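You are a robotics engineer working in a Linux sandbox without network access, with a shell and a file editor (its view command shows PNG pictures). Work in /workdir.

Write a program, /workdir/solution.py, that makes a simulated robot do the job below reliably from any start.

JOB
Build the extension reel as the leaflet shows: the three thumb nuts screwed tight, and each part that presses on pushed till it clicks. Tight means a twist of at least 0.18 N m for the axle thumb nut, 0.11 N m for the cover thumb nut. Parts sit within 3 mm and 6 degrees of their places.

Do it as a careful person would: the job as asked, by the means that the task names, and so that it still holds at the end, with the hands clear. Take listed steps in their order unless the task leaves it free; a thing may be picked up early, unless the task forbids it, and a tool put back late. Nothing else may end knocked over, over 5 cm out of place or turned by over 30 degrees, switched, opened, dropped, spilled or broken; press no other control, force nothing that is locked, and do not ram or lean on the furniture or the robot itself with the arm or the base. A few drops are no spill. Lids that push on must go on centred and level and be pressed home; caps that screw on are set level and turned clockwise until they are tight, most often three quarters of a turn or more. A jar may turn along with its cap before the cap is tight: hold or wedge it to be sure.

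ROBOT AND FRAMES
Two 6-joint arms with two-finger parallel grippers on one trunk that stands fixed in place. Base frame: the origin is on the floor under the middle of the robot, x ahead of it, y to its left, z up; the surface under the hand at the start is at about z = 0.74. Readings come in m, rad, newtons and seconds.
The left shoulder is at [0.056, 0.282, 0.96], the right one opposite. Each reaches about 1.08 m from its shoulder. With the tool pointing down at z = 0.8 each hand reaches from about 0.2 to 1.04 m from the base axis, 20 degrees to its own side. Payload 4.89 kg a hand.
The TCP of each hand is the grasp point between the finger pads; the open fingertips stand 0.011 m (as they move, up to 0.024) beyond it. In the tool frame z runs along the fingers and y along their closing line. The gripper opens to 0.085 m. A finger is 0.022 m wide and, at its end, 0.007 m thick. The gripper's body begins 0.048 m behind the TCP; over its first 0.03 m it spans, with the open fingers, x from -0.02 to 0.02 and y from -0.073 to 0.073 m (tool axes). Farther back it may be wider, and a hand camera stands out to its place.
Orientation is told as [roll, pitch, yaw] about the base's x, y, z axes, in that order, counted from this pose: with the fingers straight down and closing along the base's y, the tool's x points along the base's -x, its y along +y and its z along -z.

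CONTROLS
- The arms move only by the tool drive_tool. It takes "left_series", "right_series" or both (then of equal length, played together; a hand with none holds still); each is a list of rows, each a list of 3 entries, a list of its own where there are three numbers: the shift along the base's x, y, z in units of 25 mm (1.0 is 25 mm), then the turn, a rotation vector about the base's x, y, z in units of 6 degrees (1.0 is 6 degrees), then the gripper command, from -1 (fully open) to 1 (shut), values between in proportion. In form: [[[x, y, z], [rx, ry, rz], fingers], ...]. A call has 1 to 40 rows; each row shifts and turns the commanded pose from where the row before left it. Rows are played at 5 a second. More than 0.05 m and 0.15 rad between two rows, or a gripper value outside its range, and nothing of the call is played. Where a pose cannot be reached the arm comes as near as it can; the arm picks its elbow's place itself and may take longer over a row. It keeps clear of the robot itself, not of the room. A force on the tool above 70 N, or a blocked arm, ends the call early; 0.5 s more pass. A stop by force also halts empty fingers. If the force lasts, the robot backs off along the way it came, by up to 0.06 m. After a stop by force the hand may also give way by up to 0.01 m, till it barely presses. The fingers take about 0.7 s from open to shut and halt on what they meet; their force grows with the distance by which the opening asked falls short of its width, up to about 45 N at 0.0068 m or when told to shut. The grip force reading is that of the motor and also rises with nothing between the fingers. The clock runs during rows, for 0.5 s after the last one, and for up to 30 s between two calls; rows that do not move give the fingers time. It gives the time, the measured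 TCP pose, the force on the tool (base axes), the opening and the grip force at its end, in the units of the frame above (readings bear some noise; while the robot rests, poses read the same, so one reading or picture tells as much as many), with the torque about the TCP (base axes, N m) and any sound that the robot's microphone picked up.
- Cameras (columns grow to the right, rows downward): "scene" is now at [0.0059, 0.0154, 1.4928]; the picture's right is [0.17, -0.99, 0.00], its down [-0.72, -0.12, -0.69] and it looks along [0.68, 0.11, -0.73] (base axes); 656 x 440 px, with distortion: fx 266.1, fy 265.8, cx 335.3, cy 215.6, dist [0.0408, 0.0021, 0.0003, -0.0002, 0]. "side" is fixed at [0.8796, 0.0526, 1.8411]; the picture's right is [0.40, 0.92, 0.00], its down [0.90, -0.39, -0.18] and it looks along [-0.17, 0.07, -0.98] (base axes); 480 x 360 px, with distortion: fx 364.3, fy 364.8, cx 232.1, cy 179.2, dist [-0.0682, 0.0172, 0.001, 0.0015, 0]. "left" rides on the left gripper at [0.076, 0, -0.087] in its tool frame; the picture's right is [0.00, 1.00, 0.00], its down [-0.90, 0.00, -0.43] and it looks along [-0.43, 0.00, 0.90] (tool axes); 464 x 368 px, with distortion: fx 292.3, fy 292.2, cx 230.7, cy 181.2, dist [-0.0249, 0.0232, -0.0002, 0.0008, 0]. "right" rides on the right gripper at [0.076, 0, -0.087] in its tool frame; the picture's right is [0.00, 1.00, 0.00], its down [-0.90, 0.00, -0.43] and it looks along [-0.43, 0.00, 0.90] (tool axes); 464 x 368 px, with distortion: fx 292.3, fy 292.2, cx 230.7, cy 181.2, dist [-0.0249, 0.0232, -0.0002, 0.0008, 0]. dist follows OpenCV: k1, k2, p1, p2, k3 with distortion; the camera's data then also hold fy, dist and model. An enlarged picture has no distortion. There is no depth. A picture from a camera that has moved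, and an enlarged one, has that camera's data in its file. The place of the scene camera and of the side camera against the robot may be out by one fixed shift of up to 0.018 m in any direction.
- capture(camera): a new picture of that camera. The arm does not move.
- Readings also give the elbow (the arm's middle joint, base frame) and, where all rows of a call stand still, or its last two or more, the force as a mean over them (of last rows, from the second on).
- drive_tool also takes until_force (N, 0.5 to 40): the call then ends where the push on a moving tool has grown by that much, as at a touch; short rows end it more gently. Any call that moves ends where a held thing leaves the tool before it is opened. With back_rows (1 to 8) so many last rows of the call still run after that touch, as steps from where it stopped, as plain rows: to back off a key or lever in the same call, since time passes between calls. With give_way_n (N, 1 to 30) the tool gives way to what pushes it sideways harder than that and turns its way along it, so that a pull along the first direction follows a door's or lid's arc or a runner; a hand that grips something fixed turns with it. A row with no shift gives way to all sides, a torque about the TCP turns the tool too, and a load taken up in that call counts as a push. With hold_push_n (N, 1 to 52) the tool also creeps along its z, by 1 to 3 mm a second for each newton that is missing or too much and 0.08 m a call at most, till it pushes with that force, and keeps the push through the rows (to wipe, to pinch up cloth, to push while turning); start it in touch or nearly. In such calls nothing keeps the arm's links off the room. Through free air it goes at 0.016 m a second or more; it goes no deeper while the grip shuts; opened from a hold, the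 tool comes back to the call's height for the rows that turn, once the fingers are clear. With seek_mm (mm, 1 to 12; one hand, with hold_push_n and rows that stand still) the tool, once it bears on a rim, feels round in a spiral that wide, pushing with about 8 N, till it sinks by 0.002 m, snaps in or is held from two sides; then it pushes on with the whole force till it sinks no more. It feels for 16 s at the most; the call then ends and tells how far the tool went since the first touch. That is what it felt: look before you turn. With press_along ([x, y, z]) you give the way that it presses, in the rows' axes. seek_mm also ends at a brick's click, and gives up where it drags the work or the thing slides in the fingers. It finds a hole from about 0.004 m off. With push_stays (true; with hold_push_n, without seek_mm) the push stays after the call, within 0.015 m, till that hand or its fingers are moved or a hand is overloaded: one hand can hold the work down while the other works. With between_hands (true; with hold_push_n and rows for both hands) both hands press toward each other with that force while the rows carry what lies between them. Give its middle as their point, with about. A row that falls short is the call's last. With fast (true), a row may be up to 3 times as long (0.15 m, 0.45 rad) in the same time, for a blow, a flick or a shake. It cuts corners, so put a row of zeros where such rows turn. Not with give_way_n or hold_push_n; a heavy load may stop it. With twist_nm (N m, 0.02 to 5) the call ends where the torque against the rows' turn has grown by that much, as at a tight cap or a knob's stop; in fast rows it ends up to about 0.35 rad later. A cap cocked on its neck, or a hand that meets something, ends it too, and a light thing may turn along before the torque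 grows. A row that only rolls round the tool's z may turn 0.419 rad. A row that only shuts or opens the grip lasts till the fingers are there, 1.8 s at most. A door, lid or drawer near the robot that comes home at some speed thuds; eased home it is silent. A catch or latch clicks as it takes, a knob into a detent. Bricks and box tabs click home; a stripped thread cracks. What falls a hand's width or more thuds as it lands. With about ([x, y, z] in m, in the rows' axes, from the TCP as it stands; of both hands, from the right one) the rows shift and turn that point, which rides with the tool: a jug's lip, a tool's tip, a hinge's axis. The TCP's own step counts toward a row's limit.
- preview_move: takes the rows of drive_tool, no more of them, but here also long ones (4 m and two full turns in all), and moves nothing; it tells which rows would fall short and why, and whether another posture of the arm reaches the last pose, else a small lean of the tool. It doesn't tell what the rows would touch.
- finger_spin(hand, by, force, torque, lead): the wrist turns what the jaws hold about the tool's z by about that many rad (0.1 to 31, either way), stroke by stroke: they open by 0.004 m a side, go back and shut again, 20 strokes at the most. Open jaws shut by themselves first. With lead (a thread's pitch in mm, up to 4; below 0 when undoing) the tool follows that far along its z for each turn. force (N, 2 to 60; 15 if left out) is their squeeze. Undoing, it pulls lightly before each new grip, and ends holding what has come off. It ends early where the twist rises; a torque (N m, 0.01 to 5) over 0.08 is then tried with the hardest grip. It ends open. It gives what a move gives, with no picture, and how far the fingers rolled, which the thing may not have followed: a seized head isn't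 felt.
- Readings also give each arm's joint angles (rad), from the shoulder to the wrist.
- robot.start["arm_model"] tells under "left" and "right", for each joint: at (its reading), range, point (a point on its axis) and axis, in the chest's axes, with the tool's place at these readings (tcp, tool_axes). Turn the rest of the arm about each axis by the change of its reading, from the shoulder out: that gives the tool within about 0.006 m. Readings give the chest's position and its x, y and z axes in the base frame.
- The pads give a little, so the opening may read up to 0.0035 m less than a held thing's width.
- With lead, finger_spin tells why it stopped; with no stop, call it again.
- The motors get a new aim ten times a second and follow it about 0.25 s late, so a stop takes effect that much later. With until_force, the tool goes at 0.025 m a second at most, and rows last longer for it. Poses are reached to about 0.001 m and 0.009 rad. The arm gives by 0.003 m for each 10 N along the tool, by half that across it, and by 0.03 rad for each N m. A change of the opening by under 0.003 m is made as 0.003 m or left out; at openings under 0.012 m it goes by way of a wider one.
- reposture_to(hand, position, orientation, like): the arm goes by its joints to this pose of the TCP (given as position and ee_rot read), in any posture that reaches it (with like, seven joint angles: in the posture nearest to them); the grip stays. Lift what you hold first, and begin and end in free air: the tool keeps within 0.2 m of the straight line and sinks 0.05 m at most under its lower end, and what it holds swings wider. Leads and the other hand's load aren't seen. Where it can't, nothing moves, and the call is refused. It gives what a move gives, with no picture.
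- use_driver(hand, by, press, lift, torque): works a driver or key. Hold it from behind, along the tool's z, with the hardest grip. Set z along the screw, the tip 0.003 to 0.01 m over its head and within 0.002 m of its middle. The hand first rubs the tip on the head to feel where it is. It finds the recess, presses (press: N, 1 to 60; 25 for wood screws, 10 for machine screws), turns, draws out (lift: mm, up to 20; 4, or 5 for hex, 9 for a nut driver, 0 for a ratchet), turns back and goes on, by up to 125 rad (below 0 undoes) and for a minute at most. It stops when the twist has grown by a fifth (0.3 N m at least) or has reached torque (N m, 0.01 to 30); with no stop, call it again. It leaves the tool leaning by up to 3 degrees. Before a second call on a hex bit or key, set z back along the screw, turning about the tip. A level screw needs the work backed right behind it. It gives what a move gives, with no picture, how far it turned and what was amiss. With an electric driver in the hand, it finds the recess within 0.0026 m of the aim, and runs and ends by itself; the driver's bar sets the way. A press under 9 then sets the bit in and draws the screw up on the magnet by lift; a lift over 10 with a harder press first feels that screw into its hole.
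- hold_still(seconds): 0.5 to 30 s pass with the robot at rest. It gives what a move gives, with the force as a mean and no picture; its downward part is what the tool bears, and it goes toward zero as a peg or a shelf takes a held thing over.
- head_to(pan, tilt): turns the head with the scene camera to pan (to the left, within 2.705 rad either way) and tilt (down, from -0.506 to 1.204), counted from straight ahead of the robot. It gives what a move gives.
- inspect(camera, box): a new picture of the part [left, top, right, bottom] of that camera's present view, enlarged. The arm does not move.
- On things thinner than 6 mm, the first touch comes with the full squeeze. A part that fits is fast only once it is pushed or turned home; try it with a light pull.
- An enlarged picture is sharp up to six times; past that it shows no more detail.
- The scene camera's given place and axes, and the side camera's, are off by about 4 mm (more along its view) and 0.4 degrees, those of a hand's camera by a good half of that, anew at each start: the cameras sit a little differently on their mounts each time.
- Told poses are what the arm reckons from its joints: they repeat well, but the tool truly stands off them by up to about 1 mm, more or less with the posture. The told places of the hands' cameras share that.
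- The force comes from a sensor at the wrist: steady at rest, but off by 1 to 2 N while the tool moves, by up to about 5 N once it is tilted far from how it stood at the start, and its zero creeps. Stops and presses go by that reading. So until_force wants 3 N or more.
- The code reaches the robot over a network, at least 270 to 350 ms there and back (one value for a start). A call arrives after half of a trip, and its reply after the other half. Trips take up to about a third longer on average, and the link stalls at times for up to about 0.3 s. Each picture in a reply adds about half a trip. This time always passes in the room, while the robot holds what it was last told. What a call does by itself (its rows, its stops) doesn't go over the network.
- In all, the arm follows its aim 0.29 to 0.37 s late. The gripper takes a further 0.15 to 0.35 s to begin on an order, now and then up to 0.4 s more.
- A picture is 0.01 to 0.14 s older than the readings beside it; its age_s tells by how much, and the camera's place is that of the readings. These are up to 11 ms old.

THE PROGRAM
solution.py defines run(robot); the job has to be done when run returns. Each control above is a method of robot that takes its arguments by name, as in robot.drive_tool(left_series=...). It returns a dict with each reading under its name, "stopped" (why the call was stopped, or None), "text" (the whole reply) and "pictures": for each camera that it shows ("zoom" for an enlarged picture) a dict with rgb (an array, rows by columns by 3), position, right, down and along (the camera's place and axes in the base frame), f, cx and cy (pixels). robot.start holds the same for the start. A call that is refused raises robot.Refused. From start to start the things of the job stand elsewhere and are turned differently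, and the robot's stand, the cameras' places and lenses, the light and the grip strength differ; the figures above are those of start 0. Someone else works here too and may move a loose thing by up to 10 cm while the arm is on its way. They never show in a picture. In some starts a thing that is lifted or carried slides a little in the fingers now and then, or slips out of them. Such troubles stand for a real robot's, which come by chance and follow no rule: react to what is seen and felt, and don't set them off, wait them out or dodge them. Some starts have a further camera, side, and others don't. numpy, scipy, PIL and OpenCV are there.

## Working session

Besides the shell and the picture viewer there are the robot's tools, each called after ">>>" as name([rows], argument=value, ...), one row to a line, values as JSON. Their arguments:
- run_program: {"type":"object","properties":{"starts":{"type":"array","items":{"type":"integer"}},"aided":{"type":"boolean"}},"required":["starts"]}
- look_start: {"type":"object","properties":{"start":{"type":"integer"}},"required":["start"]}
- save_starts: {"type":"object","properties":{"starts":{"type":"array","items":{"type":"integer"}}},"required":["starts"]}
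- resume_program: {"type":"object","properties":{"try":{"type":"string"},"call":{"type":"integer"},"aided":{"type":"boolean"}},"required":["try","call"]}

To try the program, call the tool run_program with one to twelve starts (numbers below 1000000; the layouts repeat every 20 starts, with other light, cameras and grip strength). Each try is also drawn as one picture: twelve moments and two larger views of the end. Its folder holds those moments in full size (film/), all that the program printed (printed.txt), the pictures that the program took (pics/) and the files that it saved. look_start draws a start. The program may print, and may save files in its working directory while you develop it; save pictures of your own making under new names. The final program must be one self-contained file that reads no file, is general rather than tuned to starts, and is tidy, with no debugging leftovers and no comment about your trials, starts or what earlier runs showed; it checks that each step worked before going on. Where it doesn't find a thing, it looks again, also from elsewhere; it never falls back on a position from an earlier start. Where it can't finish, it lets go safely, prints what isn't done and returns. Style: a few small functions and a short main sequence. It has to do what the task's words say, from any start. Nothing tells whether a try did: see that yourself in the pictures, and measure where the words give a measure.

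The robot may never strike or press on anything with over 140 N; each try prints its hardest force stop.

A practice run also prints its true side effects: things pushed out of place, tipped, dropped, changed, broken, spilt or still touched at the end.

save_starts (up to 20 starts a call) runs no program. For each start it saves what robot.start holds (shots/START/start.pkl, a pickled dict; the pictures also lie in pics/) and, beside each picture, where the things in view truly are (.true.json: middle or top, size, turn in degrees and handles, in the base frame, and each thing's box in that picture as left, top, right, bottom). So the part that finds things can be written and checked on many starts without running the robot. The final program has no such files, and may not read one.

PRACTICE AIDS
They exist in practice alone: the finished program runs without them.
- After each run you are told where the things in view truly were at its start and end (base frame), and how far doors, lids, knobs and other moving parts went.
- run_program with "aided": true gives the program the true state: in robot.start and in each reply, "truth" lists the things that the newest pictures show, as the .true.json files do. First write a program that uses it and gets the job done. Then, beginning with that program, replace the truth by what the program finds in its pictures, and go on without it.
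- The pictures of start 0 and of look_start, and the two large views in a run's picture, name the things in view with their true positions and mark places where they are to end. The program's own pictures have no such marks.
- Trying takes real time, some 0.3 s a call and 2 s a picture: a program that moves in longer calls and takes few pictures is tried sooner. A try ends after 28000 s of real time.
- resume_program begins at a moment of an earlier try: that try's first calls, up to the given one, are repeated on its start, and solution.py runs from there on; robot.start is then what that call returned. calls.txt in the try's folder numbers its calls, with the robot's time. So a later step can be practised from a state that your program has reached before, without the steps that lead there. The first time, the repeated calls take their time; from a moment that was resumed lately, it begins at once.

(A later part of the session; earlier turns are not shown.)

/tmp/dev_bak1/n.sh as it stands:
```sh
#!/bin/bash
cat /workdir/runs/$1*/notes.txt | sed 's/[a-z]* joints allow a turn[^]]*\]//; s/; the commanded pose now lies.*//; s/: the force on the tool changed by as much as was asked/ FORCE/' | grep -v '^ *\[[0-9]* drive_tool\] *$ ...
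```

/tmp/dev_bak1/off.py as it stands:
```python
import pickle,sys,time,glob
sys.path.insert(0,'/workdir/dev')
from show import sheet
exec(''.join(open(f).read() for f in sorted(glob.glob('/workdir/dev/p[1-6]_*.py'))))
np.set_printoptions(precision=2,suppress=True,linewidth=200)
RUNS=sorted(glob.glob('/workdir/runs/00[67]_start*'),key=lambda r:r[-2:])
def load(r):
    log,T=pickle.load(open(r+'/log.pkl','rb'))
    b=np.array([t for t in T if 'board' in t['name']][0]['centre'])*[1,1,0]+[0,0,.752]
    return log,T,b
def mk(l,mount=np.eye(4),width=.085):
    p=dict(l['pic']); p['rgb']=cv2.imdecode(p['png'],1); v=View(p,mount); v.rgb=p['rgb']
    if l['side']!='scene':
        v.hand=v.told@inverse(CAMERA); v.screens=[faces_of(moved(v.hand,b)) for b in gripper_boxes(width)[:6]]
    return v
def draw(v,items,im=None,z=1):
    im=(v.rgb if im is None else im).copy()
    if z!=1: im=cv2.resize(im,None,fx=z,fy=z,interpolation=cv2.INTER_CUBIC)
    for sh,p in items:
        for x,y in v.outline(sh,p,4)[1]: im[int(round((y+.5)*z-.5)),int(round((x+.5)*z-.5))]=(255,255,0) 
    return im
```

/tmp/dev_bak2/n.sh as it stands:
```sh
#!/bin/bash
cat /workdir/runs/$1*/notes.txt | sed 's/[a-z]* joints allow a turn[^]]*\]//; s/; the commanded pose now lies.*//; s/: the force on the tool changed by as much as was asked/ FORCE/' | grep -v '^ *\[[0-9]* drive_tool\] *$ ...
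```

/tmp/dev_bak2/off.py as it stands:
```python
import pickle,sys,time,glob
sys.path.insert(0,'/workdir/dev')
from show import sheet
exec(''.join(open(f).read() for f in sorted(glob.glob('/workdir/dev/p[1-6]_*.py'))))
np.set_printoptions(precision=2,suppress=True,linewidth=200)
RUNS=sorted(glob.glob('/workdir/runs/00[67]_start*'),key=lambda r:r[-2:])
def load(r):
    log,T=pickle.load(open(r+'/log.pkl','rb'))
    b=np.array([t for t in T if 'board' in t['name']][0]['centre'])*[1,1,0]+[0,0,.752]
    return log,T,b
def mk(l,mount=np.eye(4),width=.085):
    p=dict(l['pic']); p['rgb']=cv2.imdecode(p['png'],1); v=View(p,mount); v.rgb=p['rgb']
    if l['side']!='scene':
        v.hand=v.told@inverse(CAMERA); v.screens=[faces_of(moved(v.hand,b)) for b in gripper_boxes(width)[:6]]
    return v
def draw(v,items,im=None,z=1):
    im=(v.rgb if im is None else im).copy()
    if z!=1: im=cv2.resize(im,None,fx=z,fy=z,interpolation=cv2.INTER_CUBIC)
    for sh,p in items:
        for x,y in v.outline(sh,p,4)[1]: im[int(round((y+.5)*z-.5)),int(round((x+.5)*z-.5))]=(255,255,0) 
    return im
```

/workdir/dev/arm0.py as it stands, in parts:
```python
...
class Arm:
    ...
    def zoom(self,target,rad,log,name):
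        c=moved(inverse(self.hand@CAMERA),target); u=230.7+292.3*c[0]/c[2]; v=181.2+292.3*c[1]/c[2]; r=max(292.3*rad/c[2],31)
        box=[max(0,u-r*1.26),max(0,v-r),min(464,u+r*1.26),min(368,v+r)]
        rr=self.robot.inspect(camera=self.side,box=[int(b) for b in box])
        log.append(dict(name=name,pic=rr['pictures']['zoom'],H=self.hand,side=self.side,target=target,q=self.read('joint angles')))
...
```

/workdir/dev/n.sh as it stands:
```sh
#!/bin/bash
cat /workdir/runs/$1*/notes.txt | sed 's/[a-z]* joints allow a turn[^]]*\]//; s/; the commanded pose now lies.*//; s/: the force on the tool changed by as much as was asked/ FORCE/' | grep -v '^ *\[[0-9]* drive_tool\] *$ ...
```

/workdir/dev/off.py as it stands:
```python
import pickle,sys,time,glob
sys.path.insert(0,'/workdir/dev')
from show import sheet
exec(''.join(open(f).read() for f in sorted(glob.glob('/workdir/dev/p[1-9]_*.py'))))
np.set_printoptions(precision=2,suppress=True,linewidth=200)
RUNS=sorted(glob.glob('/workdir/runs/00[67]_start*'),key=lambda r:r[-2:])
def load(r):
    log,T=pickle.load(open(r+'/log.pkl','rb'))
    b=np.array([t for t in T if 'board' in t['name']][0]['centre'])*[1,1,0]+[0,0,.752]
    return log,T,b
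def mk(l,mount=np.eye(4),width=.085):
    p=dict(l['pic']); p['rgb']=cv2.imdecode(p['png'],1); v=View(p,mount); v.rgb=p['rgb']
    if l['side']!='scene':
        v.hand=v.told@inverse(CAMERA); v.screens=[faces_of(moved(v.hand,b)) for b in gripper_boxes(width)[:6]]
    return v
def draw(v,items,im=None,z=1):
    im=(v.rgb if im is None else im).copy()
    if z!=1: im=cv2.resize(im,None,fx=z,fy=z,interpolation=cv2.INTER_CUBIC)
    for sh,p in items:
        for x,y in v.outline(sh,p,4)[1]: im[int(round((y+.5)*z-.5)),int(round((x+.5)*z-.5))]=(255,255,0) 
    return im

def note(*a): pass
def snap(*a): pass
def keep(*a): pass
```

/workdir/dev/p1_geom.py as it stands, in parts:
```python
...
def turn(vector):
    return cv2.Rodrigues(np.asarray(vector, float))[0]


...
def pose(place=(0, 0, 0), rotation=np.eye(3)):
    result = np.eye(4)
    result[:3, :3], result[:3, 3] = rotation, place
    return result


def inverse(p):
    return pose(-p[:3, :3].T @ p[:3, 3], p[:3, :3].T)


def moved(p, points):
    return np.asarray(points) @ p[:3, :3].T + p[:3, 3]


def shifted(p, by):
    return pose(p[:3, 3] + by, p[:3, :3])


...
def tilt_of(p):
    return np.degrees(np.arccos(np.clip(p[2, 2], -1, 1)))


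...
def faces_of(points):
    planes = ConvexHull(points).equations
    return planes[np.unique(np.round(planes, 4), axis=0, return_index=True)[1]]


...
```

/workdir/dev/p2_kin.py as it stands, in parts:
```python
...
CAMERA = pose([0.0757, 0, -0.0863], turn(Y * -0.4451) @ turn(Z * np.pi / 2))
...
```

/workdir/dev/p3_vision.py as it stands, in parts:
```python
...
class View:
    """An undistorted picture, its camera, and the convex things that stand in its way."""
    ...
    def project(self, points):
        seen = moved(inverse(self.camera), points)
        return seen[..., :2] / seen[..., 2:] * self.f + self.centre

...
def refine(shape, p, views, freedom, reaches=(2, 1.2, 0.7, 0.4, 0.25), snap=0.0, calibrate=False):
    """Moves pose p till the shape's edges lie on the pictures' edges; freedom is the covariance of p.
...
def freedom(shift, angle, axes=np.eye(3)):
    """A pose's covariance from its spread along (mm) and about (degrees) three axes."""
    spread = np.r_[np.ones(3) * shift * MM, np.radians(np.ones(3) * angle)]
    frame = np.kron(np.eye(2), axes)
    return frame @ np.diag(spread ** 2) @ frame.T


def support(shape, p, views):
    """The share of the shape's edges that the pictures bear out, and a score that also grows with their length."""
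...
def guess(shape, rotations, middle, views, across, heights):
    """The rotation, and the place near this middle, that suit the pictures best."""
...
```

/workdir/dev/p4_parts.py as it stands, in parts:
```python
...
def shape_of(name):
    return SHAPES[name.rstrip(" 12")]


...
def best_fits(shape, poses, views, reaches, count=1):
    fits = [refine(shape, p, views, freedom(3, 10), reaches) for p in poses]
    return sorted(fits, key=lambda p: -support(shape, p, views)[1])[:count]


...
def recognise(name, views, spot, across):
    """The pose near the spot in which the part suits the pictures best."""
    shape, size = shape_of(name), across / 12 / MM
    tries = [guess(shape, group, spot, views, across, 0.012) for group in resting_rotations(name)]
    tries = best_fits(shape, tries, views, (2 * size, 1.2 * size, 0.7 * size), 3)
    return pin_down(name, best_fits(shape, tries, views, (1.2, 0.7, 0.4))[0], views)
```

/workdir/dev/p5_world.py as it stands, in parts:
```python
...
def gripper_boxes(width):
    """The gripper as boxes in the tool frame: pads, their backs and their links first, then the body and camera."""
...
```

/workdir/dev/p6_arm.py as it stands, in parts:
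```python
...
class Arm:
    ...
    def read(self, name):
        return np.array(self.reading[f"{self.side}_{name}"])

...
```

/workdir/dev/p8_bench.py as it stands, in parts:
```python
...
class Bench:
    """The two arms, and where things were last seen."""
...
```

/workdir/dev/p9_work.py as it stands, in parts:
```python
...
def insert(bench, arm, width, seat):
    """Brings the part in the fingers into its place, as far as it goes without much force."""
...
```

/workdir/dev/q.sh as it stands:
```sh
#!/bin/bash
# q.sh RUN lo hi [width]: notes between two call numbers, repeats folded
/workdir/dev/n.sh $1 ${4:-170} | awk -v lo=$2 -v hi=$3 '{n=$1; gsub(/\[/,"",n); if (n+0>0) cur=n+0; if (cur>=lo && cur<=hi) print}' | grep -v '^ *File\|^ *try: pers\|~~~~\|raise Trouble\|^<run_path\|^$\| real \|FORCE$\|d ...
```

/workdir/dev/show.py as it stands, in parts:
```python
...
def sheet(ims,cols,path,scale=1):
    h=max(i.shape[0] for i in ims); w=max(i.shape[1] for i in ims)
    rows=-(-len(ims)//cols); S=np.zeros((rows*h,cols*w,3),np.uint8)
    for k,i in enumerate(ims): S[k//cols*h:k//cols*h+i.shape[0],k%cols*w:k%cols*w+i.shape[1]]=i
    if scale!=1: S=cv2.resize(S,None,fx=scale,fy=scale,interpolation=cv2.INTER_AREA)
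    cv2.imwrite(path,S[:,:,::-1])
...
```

View /workdir/a.png

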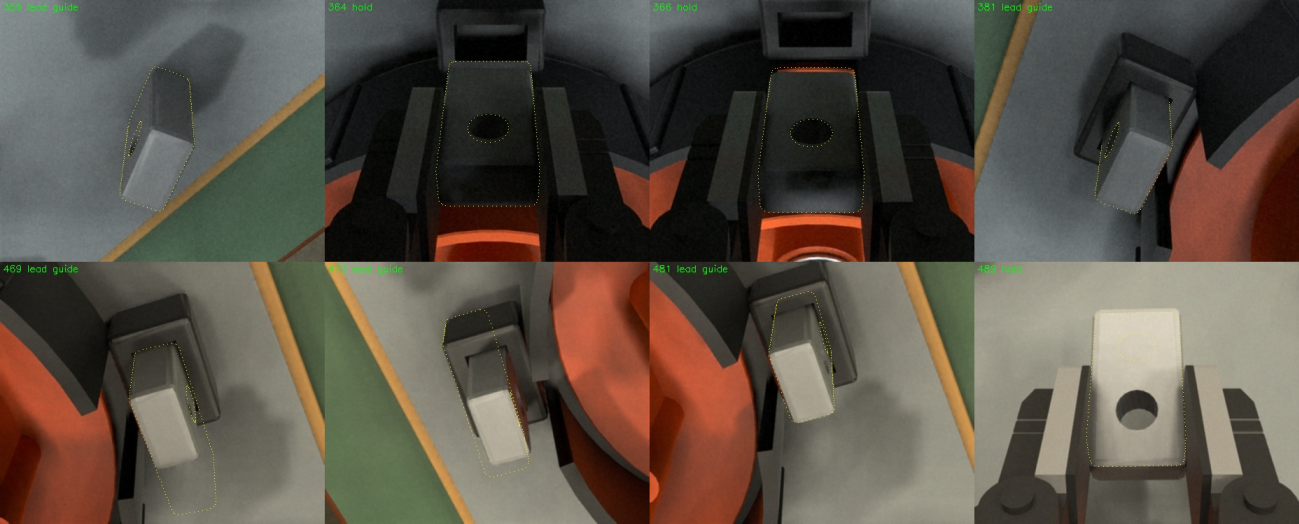

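```bash
cd /workdir; dev/q.sh 016_start40 270 292; echo; dev/q.sh 016_start48 1620 1700 | grep -v follow; echo; for s in 40 41 43 46 48 50 55 59; do dev/n.sh 016_start$s 200 | awk -v s=$s '/PLAN/{n=$4" "$5} /heard/{h=$0; sub(/.*heard/,"",h); getline; print s, n, h, $3,$4}' ; done | tr '\n' ';'; echo; dev/q.sh 016_start43 20 135 | grep -v 'cal\|touch'
```

```text
273 773s follow shell [-0.05 -0.51 0.16] 0.17 (0.82 346.26)
273 773s measure axle thumb nut left [-0.08 0.01 0.13] tilt 0.00 (0.77 322.47)
273 773s standing axle thumb nut [-0.08 0.01 0.13] [-0.01 0. 1.94]
273 773s KEPT axle thumb nut
279 785s follow shell [-0.11 0.65 0.08] -0.13 (0.81 1092.82)
284 798s measure carrying handle right [ 0.17 0.2 -0.43] tilt 91.00 (0.66 282.79)
284 798s PLAN carrying handle right hand over hand over 2.41 lean 90.00 pick 11.40 tips [ 3. -31. 25.]
286 804s pregrasp [-0.26 0.23 -0. ] (0.71 157.08)
288 808s TROUBLE the fingers met something on their way to the carrying handle

1620 3838s measure axle thumb nut left [0.02 0.04 0.25] tilt 0.00 (0.72 293.99)
1620 3838s standing axle thumb nut [0.02 0.04 0.25] [-0.01 0. 2.79]
1620 3838s KEPT axle thumb nut
1631 3863s measure carrying handle right [ 0.08 0.18 -0.29] tilt 90.13 (0.61 243.68)
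1631 3863s PLAN carrying handle right hand over hand over 4.42 lean 90.00 pick 0.13 tips [ 6. -40. 25.]
1633 3873s pregrasp [-0.45 -0.12 -0. ] (0.65 141.96)
1635 3877s TROUBLE the fingers met something on their way to the carrying handle
1649 3911s measure carrying handle right [-4.88 4.94 -0.05] tilt 90.11 (0.70 304.00)
1649 3911s PLAN carrying handle right hand over hand over 3.00 lean 90.00 pick 22.40 tips [ -1.5 -29.5 25. ]
1652 3923s pregrasp [-0.48 -0.12 0. ] (0.68 144.94)
1654 3928s TROUBLE the fingers met something on their way to the carrying handle
1668 3964s measure carrying handle right [ 1.6 0.55 -0.26] tilt 89.76 (0.68 296.98)
1668 3964s PLAN carrying handle right hand over hand over 2.86 lean 90.00 pick 22.49 tips [ -1.5 -28. 25. ]
1671 3975s pregrasp [-0.32 0.11 -0. ] (0.68 147.56)
1674 3983s grip carrying handle 20.00 19.90 50.5 [-0.2 -0.3 0.3]
1677 3992s hold [0.06 0.12 0.05] [-0.2 -0.02 -0.22] (0.57 95.59) 19.90
1679 3994s hold [-0.02 0.15 -0.02] [-0.14 -0.04 -0.08] (0.59 100.37) 19.90
1679 3994s handover 6.69 [[-0. -0.56 -0.83]
 [ 0. 0.01 0.05]] [[ 0.92 0.38 0. ]
 [-0.02 -0.04 0.03]]
1682 4001s taker sees [-0.43 -0.78 -0.46] [-0.28 -0.18 -0.07] (0.62 105.97)
1684 4007s grip carrying handle 20.00 19.90 50.4 [-0.5 1.3 -0.1]
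1689 4021s SLID
1689 4021s hold [ 0.23 -0.41 -0.82] [-0.1 0.16 -0.27] (0.46 60.07) 19.90
1692 4028s at [-0.16 -0.26 0.92] [-2.5 -0.3 1.2]
1693 4030s press 8 806.56 [-4.4 0.1 10. ] False
1694 4032s press 12 806.46 [-4.9 0.3 12. ] False
1695 4035s press 16 806.36 [-5.5 0.4 16.1] False
 [1696 drive_tool] | heard: snap
1696 4037s press 20 805.16 [-5.9 0. 20.1] True
1696 4037s at [-0.18 -0.31 -0.66] [-5.9 0. 20.1]
1698 4041s KEPT carrying handle in

40 lead guide : snap press 30;40 thermal cutout : snap press 30;40 reset button : snap | stopped in row 8 (right hand) FORCE at [;40 crank grip : snap press 30;40 socket module : snap press 20;41 carrying handle : snap press 30;43 lead guide : snap press 25;46 axle thumb : thud | stopped in row 17 (left hand): the held thing left the tool; the commanded pose is now the measured one TROUBLE the;46 carrying handle : snap press 16;46 lead guide : snap press 30;46 thermal cutout : snap press 25;46 reset button : thud | stopped in row 20 (right hand): the held thing left the tool; the commanded pose is now the measured one TROUBLE the;46 reset button : snap | stopped in row 3 (left hand): it sank and bears again, or is held from two sides; the commanded at [;46 crank grip : snap press 16;46 socket module : snap | stops so far: 1, the hardest at 70 N | stopped in row 4 (left hand): the force on the tool passed its limit at 70 N (the readings are from after the stop); the co press 35;48 bearing bush : thud | stopped in row 10 (left hand): the held thing left the tool; the commanded pose is now the measured one TROUBLE the;48 carrying handle : snap press 20;55 thermal cutout : snap press 30;55 reset button : snap press 12;55 socket module : snap press 20;59 carrying handle : snap press 20;59 lead guide : snap press 25;59 thermal cutout :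 snap press 20;59 reset button : snap press 12;59 socket module : snap press 25;
69 123s identify drum cover [ 0.68 -0.34 0.77] tilt 0.00 (0.77 575.05)
74 138s identify reel drum [0.69 0.1 0.77] tilt 0.00 (0.76 701.78)
79 152s identify carrying handle [ 0.52 -0.54 0.76] tilt 5.33 (0.52 113.80)
79 152s identify thermal cutout [ 0.52 -0.54 0.76] tilt 24.20 (0.28 8.21)
79 152s identify crank grip [ 0.52 -0.54 0.76] tilt 72.68 (0.29 11.30)
83 163s identify carrying handle [ 0.55 -0.23 0.77] tilt 93.06 (0.28 18.30)
83 163s identify thermal cutout [ 0.55 -0.23 0.77] tilt 161.52 (0.60 54.96)
87 174s identify carrying handle [ 0.73 -0.22 0.77] tilt 15.36 (0.33 28.64)
87 174s identify crank grip [ 0.73 -0.22 0.77] tilt 35.02 (0.24 1.16)
91 184s identify carrying handle [ 0.7 -0.47 0.77] tilt 21.31 (0.31 26.25)
91 184s identify crank grip [ 0.7 -0.47 0.77] tilt 76.51 (0.48 48.34)
95 194s identify carrying handle [ 0.46 -0.54 0.76] tilt 0.00 (0.34 40.67)
95 194s identify crank grip [ 0.46 -0.54 0.76] tilt 53.60 (0.31 13.76)
100 210s identify socket module [0.54 0.07 0.77] tilt 0.00 (0.85 386.01)
104 221s identify bearing bush [0.68 0.24 0.77] tilt 12.80 (0.35 85.46)
104 221s identify axle washer [0.68 0.24 0.77] tilt 0.00 (0.91 237.76)
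108 231s identify bearing bush [0.51 0.18 0.76] tilt 0.00 (0.81 436.95)
113 247s identify crank grip [ 0.61 -0.5 0.76] tilt 152.60 (0.38 76.76)
113 247s identify carrying handle [ 0.61 -0.5 0.76] tilt 21.63 (0.47 129.02)
117 257s identify crank grip [ 0.69 -0.47 0.76] tilt 85.63 (0.76 266.03)
122 270s identify axle thumb nut [0.54 0.31 0.75] tilt 0.00 (0.70 195.33)
127 285s identify cover thumb nut 1 [ 0.5 -0.48 0.76] tilt 0.00 (0.72 273.42)
131 295s identify cover thumb nut 2 [ 0.53 -0.27 0.76] tilt 0.00 (0.80 239.35)
135 306s identify reset button [ 0.85 -0.53 0.75] tilt 0.00 (0.87 134.53)
```

```bash
cd /workdir; cat runs/016_start43/pics/020_zoom.json | cut -c1-500; echo; grep -c inspect runs/016_start43/calls.txt; ls runs/016_start43/pics/*zoom.json | wc -l; ls runs/016_start43/pics | head -12 | tr '\n' ' '; cat dev/show.py; du -sh runs; df -h /workdir | tail -1
```

```text
{"position": [0.6991, -0.0677, 0.9848], "right": [0.7053, -0.7089, -0.0036], "down": [-0.6382, -0.6371, 0.4323], "along": [-0.3087, -0.3025, -0.9017], "f": 290.5, "cx": 231.0, "cy": 183.9, "age_s": 0.087}

823
823
000_left.json 000_left.png 000_right.json 000_right.png 000_scene.json 000_scene.png 000_side.json 000_side.png 005_zoom.json 005_zoom.png 008_zoom.json 008_zoom.png import pickle,sys,cv2,numpy as np
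def sheet(ims,cols,path,scale=1):
    h=max(i.shape[0] for i in ims); w=max(i.shape[1] for i in ims)
    rows=-(-len(ims)//cols); S=np.zeros((rows*h,cols*w,3),np.uint8)
    for k,i in enumerate(ims): S[k//cols*h:k//cols*h+i.shape[0],k%cols*w:k%cols*w+i.shape[1]]=i
    if scale!=1: S=cv2.resize(S,None,fx=scale,fy=scale,interpolation=cv2.INTER_AREA)
    cv2.imwrite(path,S[:,:,::-1])
if __name__=='__main__':
    log,T=pickle.load(open(sys.argv[1]+'/log.pkl','rb'))
    ims=[cv2.imdecode(l['pic']['png'],1) for l in log if l['tag'] in sys.argv[2].split(',')]
    print([i.shape for i in ims]); sheet(ims,3,'a.png',float(sys.argv[3]))
1.7G	runs
/dev/vda        252G  3.1G   79G   4% /
```

```bash
cd /workdir; cat >> dev/off.py <<'EOF'

import json,os,re,functools
@functools.cache
def picmap(run):
    r=glob.glob('/workdir/runs/'+run+'*')[0]
    calls=[int(l.split()[0]) for l in open(r+'/calls.txt') if 'inspect' in l]
    fs=sorted(glob.glob(r+'/pics/*zoom.json'),key=lambda f:int(os.path.basename(f).split('_')[0]))
    return dict(zip(calls[-len(fs):],fs))
def state(run,call):
    r=glob.glob('/workdir/runs/'+run+'*')[0]
    ns=sorted(int(re.findall(r'_(\d+)\.pkl',f)[0]) for f in glob.glob(r+'/state_*.pkl'))
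    return pickle.load(open(r+'/state_%d.pkl'%max([n for n in ns if n<=call] or ns[:1]),'rb'))
def pic(run,call,side=None,width=.085):
    f=picmap(run)[call]; d=json.load(open(f)); d['rgb']=cv2.imread(f[:-4]+'png')[:,:,::-1].copy()
    v=View(d,state(run,call)[1][side=='right'][0] if side else np.eye(4)); v.rgb=d['rgb']; v.hand=v.told@inverse(CAMERA)
    v.screens=v.fingers=[faces_of(moved(v.hand,b)) for b in gripper_boxes(width)[:6]]; return v
def before(run,call,n=2): return [c for c in picmap(run) if c<=call][-n:]
def bench_at(run,call):
    class R: start=pickle.load(open('/workdir/shots/2/start.pkl','rb'))
    b=Bench(R); b.places,arms,side,b.fitted=state(run,call); return b
EOF
cat > dev/pp.py <<'EOF'
import sys; sys.path.insert(0,'/workdir/dev')
from off import *
# pp.py scale cols RUN:call,call  (call* = the two pictures up to it)
ims=[]
for a in sys.argv[3:]:
    r,cs=a.split(':')
    for c in cs.split(','):
        for k in before(r,int(c.rstrip('*')),2 if '*' in c else 1):
            im=np.clip(pic(r,k).rgb*1.25,0,255).astype(np.uint8); cv2.putText(im,'%s %d'%(r[-2:],k),(4,16),0,.55,(0,255,0)); ims.append(im)
sheet(ims,int(sys.argv[2]),'/workdir/a.png',float(sys.argv[1]))
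EOF
python3 dev/pp.py 0.7 4 016_start43:79*,83*,113* 016_start41:400*
```

```text
(no output)
```

View /workdir/a.png

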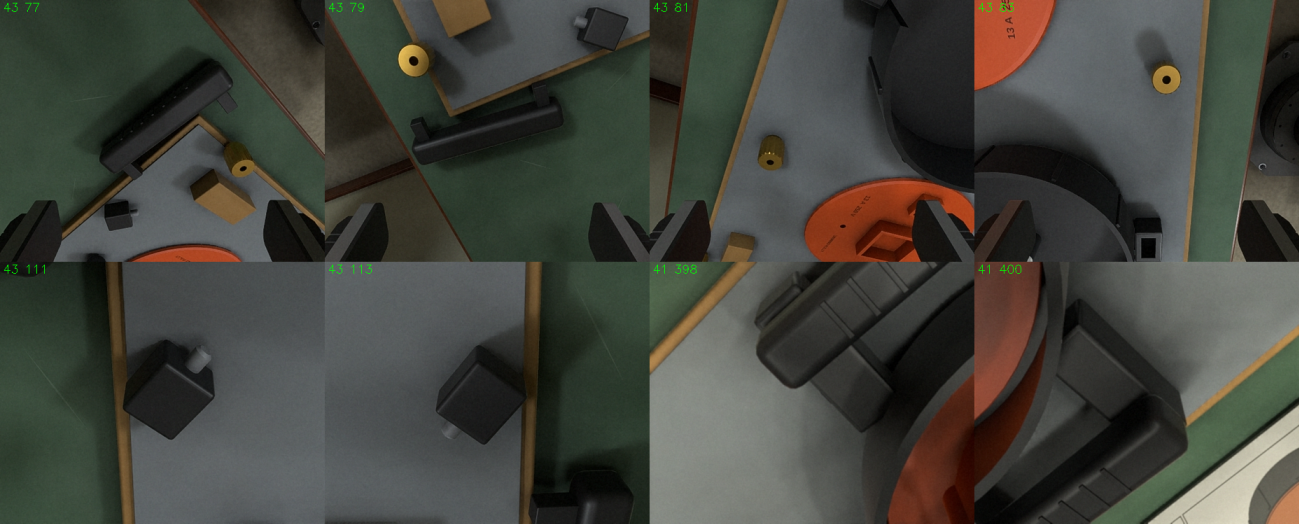

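```bash
cd /workdir; dev/q.sh 016_start46 214 250 130| grep -v 'follow\|pregr'; echo; dev/q.sh 016_start46 455 500 130 | grep -v 'follow\|pregr'; echo; dev/q.sh 016_start48 1745 1800 130| grep -v 'follow\|pregr'; echo; dev/q.sh 016_start50 180 275 130| grep -v 'follow\|pregr'; dev/q.sh 016_start50 460 512 130 | tail -4;  python3 dev/pp.py 0.7 4 016_start50:244 016_start46:471 > /dev/null; ls runs/016_start50/film
```

```text
215 473s measure axle thumb nut left [ 0.25 -0.15 0.02] tilt 0.00 (0.72 289.73)
215 473s PLAN axle thumb nut left seat seat 0.87 lean 0.00 pick 0.00 tips [0. 0. 4.5]
220 485s grip axle thumb nut 30.50 30.80 37.1 [ 0.6 -0.5 0.5]
 [222 drive_tool] | heard: thud | stopped in row 17 (left hand): the held thing left the tool; the commanded pose is now the me
222 491s TROUBLE the left arm was stopped in row 17 (left hand): the held thing left the tool; the commanded pose is now the measu
236 516s identify axle thumb nut [0.78 0.15 0.76] tilt 0.00 (0.76 210.18)
240 527s measure axle thumb nut left [-0.02 0.01 0.01] tilt 0.00 (0.75 280.25)
240 527s PLAN axle thumb nut left stand seat 0.75 lean 0.00 pick 0.00 tips [0. 0. 4.5]
248 546s measure axle thumb nut left [-0.09 0.09 0.2 ] tilt 0.00 (0.74 275.25)
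248 546s PLAN axle thumb nut left seat seat 0.72 lean 0.00 pick 0.00 tips [0. 0. 4.5]

460 1183s measure drum cover right [-0.02 -0.04 -0.05] tilt 0.00 (0.82 865.38)
460 1183s standing drum cover [ 0.34 0.21 -0.1 ] [-0. 0.01 0.28]
460 1183s KEPT drum cover
464 1198s measure cover thumb nut 1 right [ 0.3 -0.01 0.09] tilt 0.00 (0.80 457.58)
464 1198s PLAN cover thumb nut 1 right stand stand 0.63 lean 22.50 pick 22.50 tips [ 1.5 0. 12. ]
469 1210s grip cover thumb nut 1 19.90 19.60 32.7 [1.4 1.4 0.9]
 [470 drive_tool] | stopped in row 4 (right hand): the held thing left the tool; the commanded pose is now the measured one
471 1218s TROUBLE the cover thumb nut 1 slipped out of the fingers
485 1243s identify cover thumb nut 1 [ 0.96 -0.19 0.75] tilt 78.29 (0.45 107.09)
489 1254s identify cover thumb nut 1 [ 0.69 -0.28 0.78] tilt 111.52 (0.24 -1.57)
493 1263s identify cover thumb nut 1 [ 0.69 -0.31 0.78] tilt 60.61 (0.40 93.46)
497 1273s identify cover thumb nut 1 [ 0.94 -0.19 0.76] tilt 88.35 (0.33 52.71)

1746 4150s set down [ 0.35 0.57 -1.3 ]
1756 4175s measure lead guide left [-0.51 -0.73 0.04] tilt 0.00 (0.62 230.24)
1756 4175s PLAN lead guide left seat seat 0.58 lean 0.00 pick 0.00 tips [-3. 0. 19.5]
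1761 4186s grip lead guide 22.00 22.00 49.3 [-1.8 -0.7 0.5]
 [1762 drive_tool] | stopped in row 4 (left hand): the held thing left the tool; the commanded pose is now the measured one
1763 4192s TROUBLE the lead guide slipped out of the fingers
1777 4217s identify bearing bush [0.65 0.05 0.76] tilt 74.41 (0.23 -9.47)
1777 4217s identify lead guide [0.65 0.05 0.76] tilt 22.18 (0.43 92.69)
1781 4227s identify bearing bush [0.63 0.03 0.76] tilt 70.11 (0.28 27.43)
1781 4227s identify lead guide [0.63 0.03 0.76] tilt 88.76 (0.46 111.56)
1785 4238s identify bearing bush [0.63 0.06 0.76] tilt 64.57 (0.18 -45.70)
1785 4238s identify lead guide [0.63 0.06 0.76] tilt 86.91 (0.45 109.68)
1789 4248s identify bearing bush [0.67 0.03 0.76] tilt 110.88 (0.20 -27.33)
1789 4248s identify lead guide [0.67 0.03 0.76] tilt 89.82 (0.44 100.29)
1793 4258s identify bearing bush [0.66 0.07 0.76] tilt 104.87 (0.27 18.07)
1793 4258s identify lead guide [0.66 0.07 0.76] tilt 90.18 (0.47 115.11)
1797 4268s identify lead guide [0.64 0.04 0.76] tilt 20.69 (0.38 66.53)
1797 4268s identify bearing bush [0.64 0.04 0.76] tilt 123.79 (0.17 -44.35)

184 446s measure reel drum left [0.06 0.15 0.06] tilt 0.00 (0.78 927.08)
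184 446s PLAN reel drum left seat seat 0.35 lean 0.00 pick 0.00 tips [0. 0. 7.]
189 456s grip reel drum 35.00 35.70 40.7 [-1.1 -1.3 1.7]
 [191 drive_tool] | stopped in row 4 (left hand): the held thing left the tool; the commanded pose is now the measured one
191 460s TROUBLE the left arm was stopped in row 4 (left hand): the held thing left the tool; the commanded pose is now the measur
205 485s identify reel drum [0.83 0.24 0.77] tilt 0.00 (0.74 670.56)
210 499s identify carrying handle [ 0.7 -0.08 0.77] tilt 20.18 (0.37 46.49)
215 514s identify carrying handle [0.88 0.39 0.77] tilt 19.25 (0.32 32.11)
220 528s identify carrying handle [ 0.9 -0.07 0.77] tilt 22.73 (0.36 45.55)
224 539s identify carrying handle [ 0.73 -0.13 0.77] tilt 18.65 (0.23 -6.99)
229 554s identify carrying handle [0.7 0.3 0.77] tilt 87.77 (0.28 18.56)
237 572s measure reel drum left [ 0.03 -0.01 0.08] tilt 0.00 (0.78 936.00)
237 572s PLAN reel drum left seat seat 0.36 lean 0.00 pick 0.00 tips [0. 0. 7.]
242 582s grip reel drum 35.00 36.00 41.2 [-1.1 0.1 1.6]
 [244 drive_tool] | stopped in row 12 (left hand): the held thing left the tool; the commanded pose is now the measured one
244 587s TROUBLE the left arm was stopped in row 12 (left hand): the held thing left the tool; the commanded pose is now the measu
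258 613s identify reel drum [0.82 0.09 0.78] tilt 0.00 (0.37 158.27)
263 629s identify reel drum [0.76 0.01 0.78] tilt 176.80 (-0.02 -101.51)
267 640s identify reel drum [0.86 0. 0.78] tilt 177.56 (-0.01 -101.24)
272 656s identify reel drum [0.77 0.16 0.77] tilt 176.77 (0.09 -62.82)
494 1235s identify reel drum [0.73 0.1 0.82] tilt 177.05 (0.20 -21.52)
508 1266s identify reel drum [0.78 0.08 0.78] tilt 5.45 (0.37 152.45)
512 1276s identify reel drum [0.86 0.12 0.77] tilt 177.84 (0.57 124.88)
512 1276s TROUBLE the reel drum cannot be gripped where it lies
00_0s.png
01_42s.png
02_100s.png
03_144s.png
04_213s.png
05_346s.png
06_490s.png
07_762s.png
08_896s.png
09_1052s.png
10_1301s.png
11_1471s.png
```

```bash
cd /workdir; python3 dev/pp.py 0.62 4 016_start46:485*,464* 016_start50:258*,494* 016_start48:1777*,1756*
```

```text
(no output)
```

View /workdir/a.png

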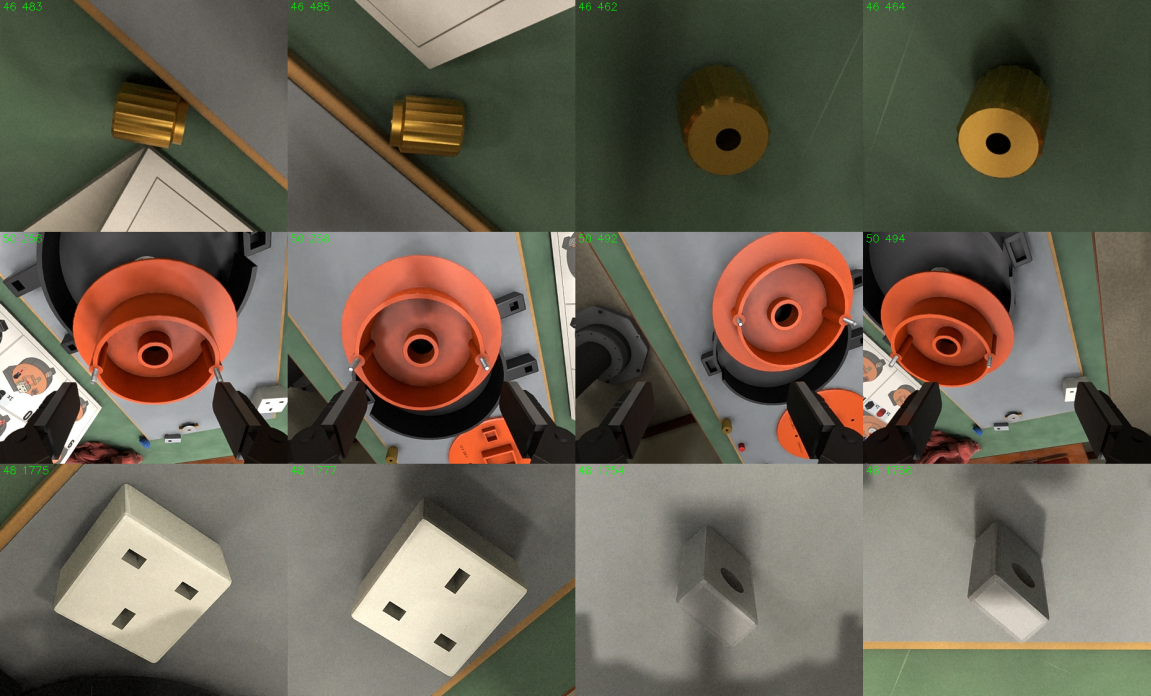

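```bash
cd /workdir; for s in 40 41 43 46 48 50 55 59; do echo "== $s"; dev/n.sh 016_start$s 120 | awk '/KEPT found/{exit} /identify/{print}' | sed 's/ [0-9]*s identify//; s/tilt //; s/thumb //; s/thermal \|carrying \|bearing \| module\|reset \|lead \|reel \|drum c/ /; s/  */ /g' | awk '{n=split($0,a,"("); split(a[2],b," "); if (b[1]+0<0.68) print}' | tr '\n' ';'; echo; done | cut -c1-900;  dev/q.sh 016_start59 590 660 130 | grep -v 'follow\|pregr' | head -20; dev/q.sh 016_start59 930 957 130 | tail -3
```

```text
== 40

== 41
79 handle [ 0.86 -0.48 0.76] 91.04 (0.56 162.88);93 cutout [ 0.67 -0.45 0.75] 89.86 (0.66 165.36);97 crank grip [ 0.58 -0.43 0.75] 86.09 (0.61 187.20);
== 43
79 handle [ 0.52 -0.54 0.76] 5.33 (0.52 113.80);79 cutout [ 0.52 -0.54 0.76] 24.20 (0.28 8.21);79 crank grip [ 0.52 -0.54 0.76] 72.68 (0.29 11.30);83 handle [ 0.55 -0.23 0.77] 93.06 (0.28 18.30);83 cutout [ 0.55 -0.23 0.77] 161.52 (0.60 54.96);87 handle [ 0.73 -0.22 0.77] 15.36 (0.33 28.64);87 crank grip [ 0.73 -0.22 0.77] 35.02 (0.24 1.16);91 handle [ 0.7 -0.47 0.77] 21.31 (0.31 26.25);91 crank grip [ 0.7 -0.47 0.77] 76.51 (0.48 48.34);95 handle [ 0.46 -0.54 0.76] 0.00 (0.34 40.67);95 crank grip [ 0.46 -0.54 0.76] 53.60 (0.31 13.76);104 bush [0.68 0.24 0.77] 12.80 (0.35 85.46);113 crank grip [ 0.61 -0.5 0.76] 152.60 (0.38 76.76);113 handle [ 0.61 -0.5 0.76] 21.63 (0.47 129.02);140 guide [0.51 0.26 0.76] 89.45 (0.67 210.57);
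== 46
88 bush [0.84 0.39 0.77] 13.96 (0.40 122.16);97 cutout [ 0.73 -0.32 0.76] 165.23 (0.47 75.51);101 cutout [ 0.8 -0.4 0.75] 90.28 (0.62 151.36);115 cover nut 2 [ 0.65 -0.3 0.76] 0.00 (0.62 210.65);
== 48
79 handle [ 0.63 -0.35 0.77] 90.32 (0.64 199.88);88 bush [0.78 0.29 0.77] 12.72 (0.39 111.86);92 bush [0.8 0.36 0.75] 110.01 (0.25 3.91);92 guide [0.8 0.36 0.75] 89.74 (0.65 196.50);105 crank grip [ 0.72 -0.5 0.75] 84.74 (0.64 185.12);115 cover nut 1 [ 0.87 -0.5 0.75] 90.02 (0.62 238.44);
== 50
79 handle [ 0.68 -0.36 0.77] 85.33 (0.44 99.74);79 cutout [ 0.68 -0.36 0.77] 19.03 (0.24 0.99);79 crank grip [ 0.68 -0.36 0.77] 91.01 (0.28 8.29);83 handle [ 0.71 -0.41 0.76] 14.28 (0.56 136.78);83 cutout [ 0.71 -0.41 0.76] 158.46 (0.41 26.35);83 crank grip [ 0.71 -0.41 0.76] 68.62 (0.32 15.83);88 handle [0.88 0.4 0.77] 24.82 (0.31 30.21);88 cutout [0.88 0.4 0.77] 88.45 (0.48 40.22);88 crank grip [0.88 0.4 0.77] 31.51 (0.35 24.02);93 handle [ 0.73 -0.31 0.77] 154.68 (0.25 0.81);93 cutout [ 0.73 -0.31 0.77] 176.98 (0.42 30.15);93 crank grip [ 0.73 -0.31 0.77] 144.68 (0.27 8.52);97 handle [ 0.69 -0.07 0.77] 158.33 (0.34 42.74);97 cutout [ 0.69 -0.07 0.77] 93.77 (0.37 22.72);97 crank grip [ 0.69 -0.07 0.77] 160.04 (0.44 48.48);106 bush [0.83 0.39 0.77] 12.71 (0.45 165.16);119 crank grip [ 0.71 -0.42 0.75] 51.12 (0.28 15.37);119 handle [ 0.71 -0.42 0.75] 88.80 (0.31 63.57);123 crank grip [ 0
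== 55
97 crank grip [ 0.98 -0.38 0.75] 85.35 (0.54 139.74);102 crank grip [ 0.9 -0.01 0.76] 41.05 (0.24 -0.70);106 crank grip [0.68 0.18 0.76] 122.27 (0.40 53.90);111 crank grip [ 0.91 -0.03 0.76] 21.80 (0.18 -28.64);116 crank grip [0.9 0.37 0.76] 109.77 (0.33 48.19);
== 59
88 bush [0.73 0.34 0.77] 15.88 (0.41 129.91);101 crank grip [ 0.53 -0.33 0.75] 87.83 (0.51 124.45);106 crank grip [0.74 0.2 0.76] 39.92 (0.54 78.68);111 crank grip [ 0.57 -0.37 0.76] 26.88 (0.26 6.74);115 crank grip [ 0.61 -0.36 0.76] 118.31 (0.26 7.91);120 crank grip [0.58 0.18 0.76] 100.51 (0.55 83.33);
593 1822s measure thermal cutout right [ 0.06 0.02 -0.3 ] tilt 89.81 (0.75 272.28)
593 1822s PLAN thermal cutout right lay lay 1.51 lean 90.00 pick 0.75 tips [ 0. 0. 12.]
598 1834s grip thermal cutout 20.00 11.60 0.0 [1.8 0.1 0.4]
599 1835s TROUBLE the fingers missed the thermal cutout
605 1848s measure thermal cutout right [-0.24 25.49 4.3 ] tilt 164.59 (0.22 -12.01)
605 1848s TROUBLE the thermal cutout is not where it was
619 1877s identify thermal cutout [ 0.79 -0.49 0.75] tilt 90.42 (0.73 194.87)
623 1887s identify crank grip [ 0.53 -0.33 0.75] tilt 88.13 (0.50 119.87)
628 1900s identify crank grip [0.61 0.13 0.76] tilt 86.50 (0.38 35.21)
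632 1909s identify crank grip [0.59 0.13 0.76] tilt 68.03 (0.42 39.15)
636 1918s identify crank grip [0.63 0.14 0.76] tilt 156.75 (0.35 38.04)
641 1934s identify crank grip [ 0.58 -0.05 0.76] tilt 38.66 (0.17 -16.54)
645 1945s measure thermal cutout right [ 0.03 0.15 -0.23] tilt 89.55 (0.73 256.21)
645 1945s PLAN thermal cutout right stand stand 4.25 lean 67.50 pick 22.06 tips [ 0. 0. 13.5]
650 1960s grip thermal cutout 20.00 20.00 42.5 [0.1 1.2 0.5]
651 1962s TROUBLE the right arm found no free way
660 1984s measure thermal cutout right [ 0.05 -0.24 0.55] tilt 90.35 (0.72 256.38)
660 1984s PLAN thermal cutout right stand stand 3.72 lean 56.25 pick 34.10 tips [ 0. 0. 13.5]
953 2704s identify crank grip [0.59 0.13 0.76] tilt 73.92 (0.34 28.04)
957 2713s identify crank grip [0.63 0.14 0.76] tilt 58.65 (0.64 66.55)
957 2713s TROUBLE the crank grip cannot be gripped where it lies
```

```bash
cd /workdir; cat > dev/t12.py <<'EOF'
import sys; sys.path.insert(0,'/workdir/dev')
from off import *
C=[('016_start55',97,'crank grip',[.976,-.376,.75],'right'),('016_start59',101,'crank grip',[.527,-.323,.75],'right'),('016_start50',79,'carrying handle',[.684,-.382,.76],'right'),
('016_start43',79,'carrying handle',[.52,-.532,.753],'right'),('016_start46',485,'cover thumb nut 1',[.962,-.193,.75],'right'),('016_start41',79,'carrying handle',[.862,-.475,.756],'right')]
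ims=[]
for r,c,n,t,s in C:
    views=[pic(r,k,s) for k in before(r,c)]; sh=shape_of(n); t0=time.time()
    p=recognise(n,views,np.array(t),0.01+0.4*sh.radius)
    print(n,(moved(p,sh.middle)-t)*1e3,'%.0f'%tilt_of(p),np.round(support(sh,p,views),2),'%.1fs'%(time.time()-t0))
    for v in views:
        im=(255*(v.rgb/255.)**.55).astype(np.uint8); ims.append(draw(v,[(sh,p)],im))
sheet(ims,4,'/workdir/a.png',.72)
EOF
OMP_NUM_THREADS=1 python3 dev/t12.py
```

```text
crank grip [ 1.93  2.26 -0.79] 85 [  0.56 149.13] 0.6s
crank grip [-1.1  -1.21 -4.39] 88 [  0.51 122.38] 0.6s
carrying handle [ 5.78  4.17 -7.38] 11 [  0.63 148.44] 1.1s
carrying handle [ -1.94 -14.07  -1.14] 0 [  0.54 126.47] 1.2s
cover thumb nut 1 [-1.73 -2.96 -3.12] 80 [ 0.43 94.09] 0.7s
carrying handle [-8.12  1.77 -8.11] 6 [  0.61 142.11] 1.3s
```

View /workdir/a.png

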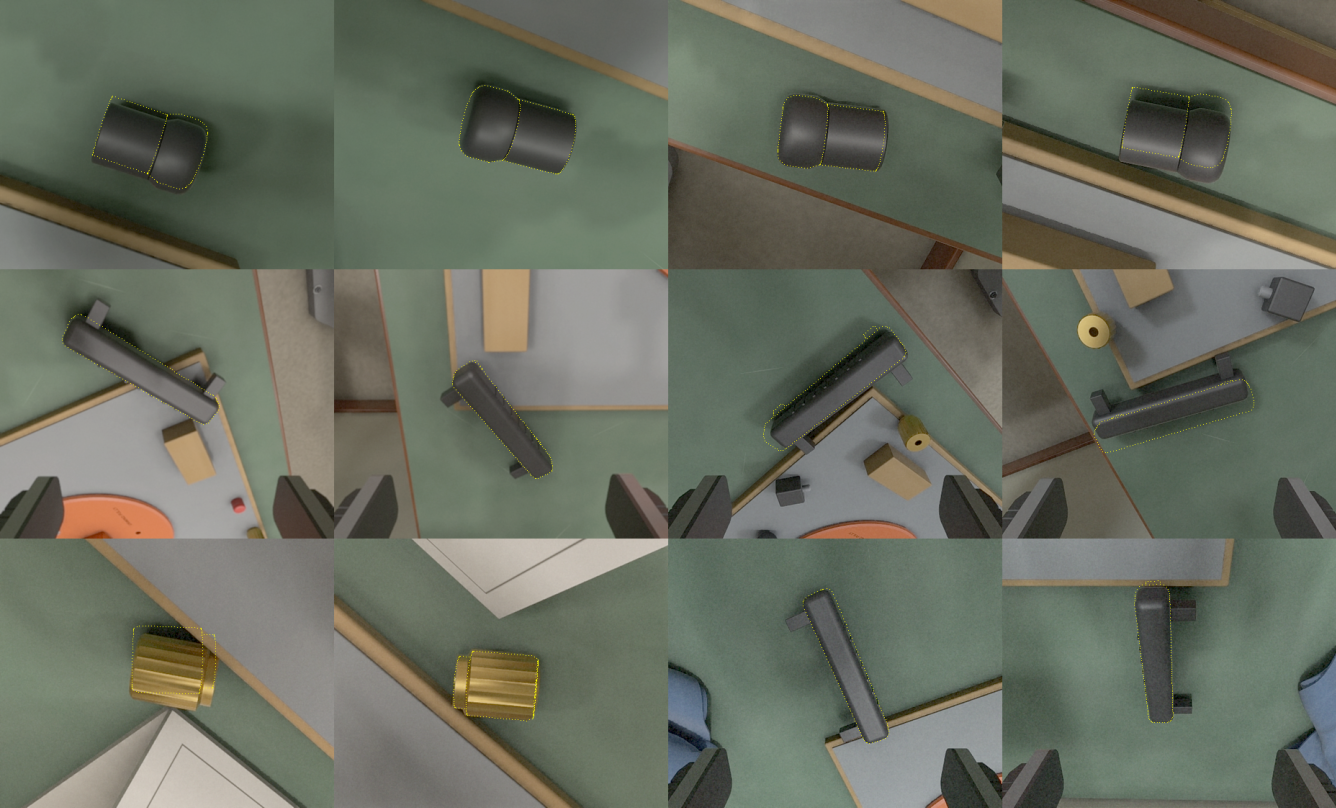

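```bash
cd /workdir; cat > dev/t13.py <<'EOF'
import sys; sys.path.insert(0,'/workdir/dev')
from off import *
exec(open('/workdir/dev/t12.py').read().split('\n',2)[2].split('ims=[]')[0])
for r,c,n,t,s in C:
    views=[pic(r,k,s) for k in before(r,c)]; sh=shape_of(n); t0=time.time()
    p=recognise(n,views,np.array(t),0.01+0.4*sh.radius)
    if 'handle' in n:
        bar=pose([0,0,.025]); tries=[p@bar@pose(rotation=turn(Y*a))@inverse(bar) for a in np.radians(np.arange(0,360,15))]
    else: tries=[p, shifted(p,np.array(t)-moved(p,sh.middle))]
    tries+=[guess(sh,[q[:3,:3]],moved(q,sh.middle),views,0.008,0.008) for q in tries]
    for q in best_fits(sh,tries,views,(2,1.2,.7,.4,.25),1):
        print(n,np.round(support(sh,p,views),2),'->',(moved(q,sh.middle)-t)*1e3,'%.0f'%tilt_of(q),np.round(support(sh,q,views),2),'%.1fs'%(time.time()-t0))
EOF
OMP_NUM_THREADS=1 python3 dev/t13.py
```

```text
crank grip [  0.56 149.13] -> [0.61 2.02 0.53] 85 [  0.63 184.66] 0.8s
crank grip [  0.51 122.38] -> [ 0.98 -0.8   0.24] 86 [  0.62 179.99] 0.7s
carrying handle [  0.63 148.44] -> [-0.26 -1.33 -0.98] 83 [  0.65 202.97] 2.1s
carrying handle [  0.54 126.47] -> [-1.27  0.32  1.13] 101 [  0.52 137.79] 2.2s
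cover thumb nut 1 [ 0.43 94.09] -> [-1.1  -1.54  0.2 ] 85 [  0.55 127.  ] 0.8s
carrying handle [  0.61 142.11] -> [ 0.19  1.11 -0.55] 92 [  0.56 160.19] 2.1s
```

```bash
cd /workdir; cat >> dev/t13.py <<'EOF'
        ims=globals().setdefault('ims',[])
        for v in views:
            im=(255*(v.rgb/255.)**.55).astype(np.uint8); im=draw(v,[(sh,q)],im,2); x,y=(v.project(moved(q,sh.middle))*2).astype(int); 
            ims.append(cv2.getRectSubPix(im,(440,380),(int(x),int(y))))
        print('   ',[np.round(support(sh,refine(sh,q,[v],freedom(2,.1)),[v]),2) for v in views])
sheet(ims,4,'/workdir/a.png',.8)
EOF
OMP_NUM_THREADS=1 python3 dev/t13.py | grep '^  '
```

```text
    [array([ 0.58, 83.16], dtype=float32), array([  0.66, 102.02], dtype=float32)]
    [array([  0.67, 101.78], dtype=float32), array([ 0.58, 84.11], dtype=float32)]
    [array([ 0.56, 88.09], dtype=float32), array([  0.73, 114.39], dtype=float32)]
    [array([ 0.55, 76.  ], dtype=float32), array([ 0.49, 65.57], dtype=float32)]
    [array([ 0.52, 59.89], dtype=float32), array([ 0.6 , 75.57], dtype=float32)]
    [array([ 0.57, 83.2 ], dtype=float32), array([ 0.54, 78.42], dtype=float32)]
```

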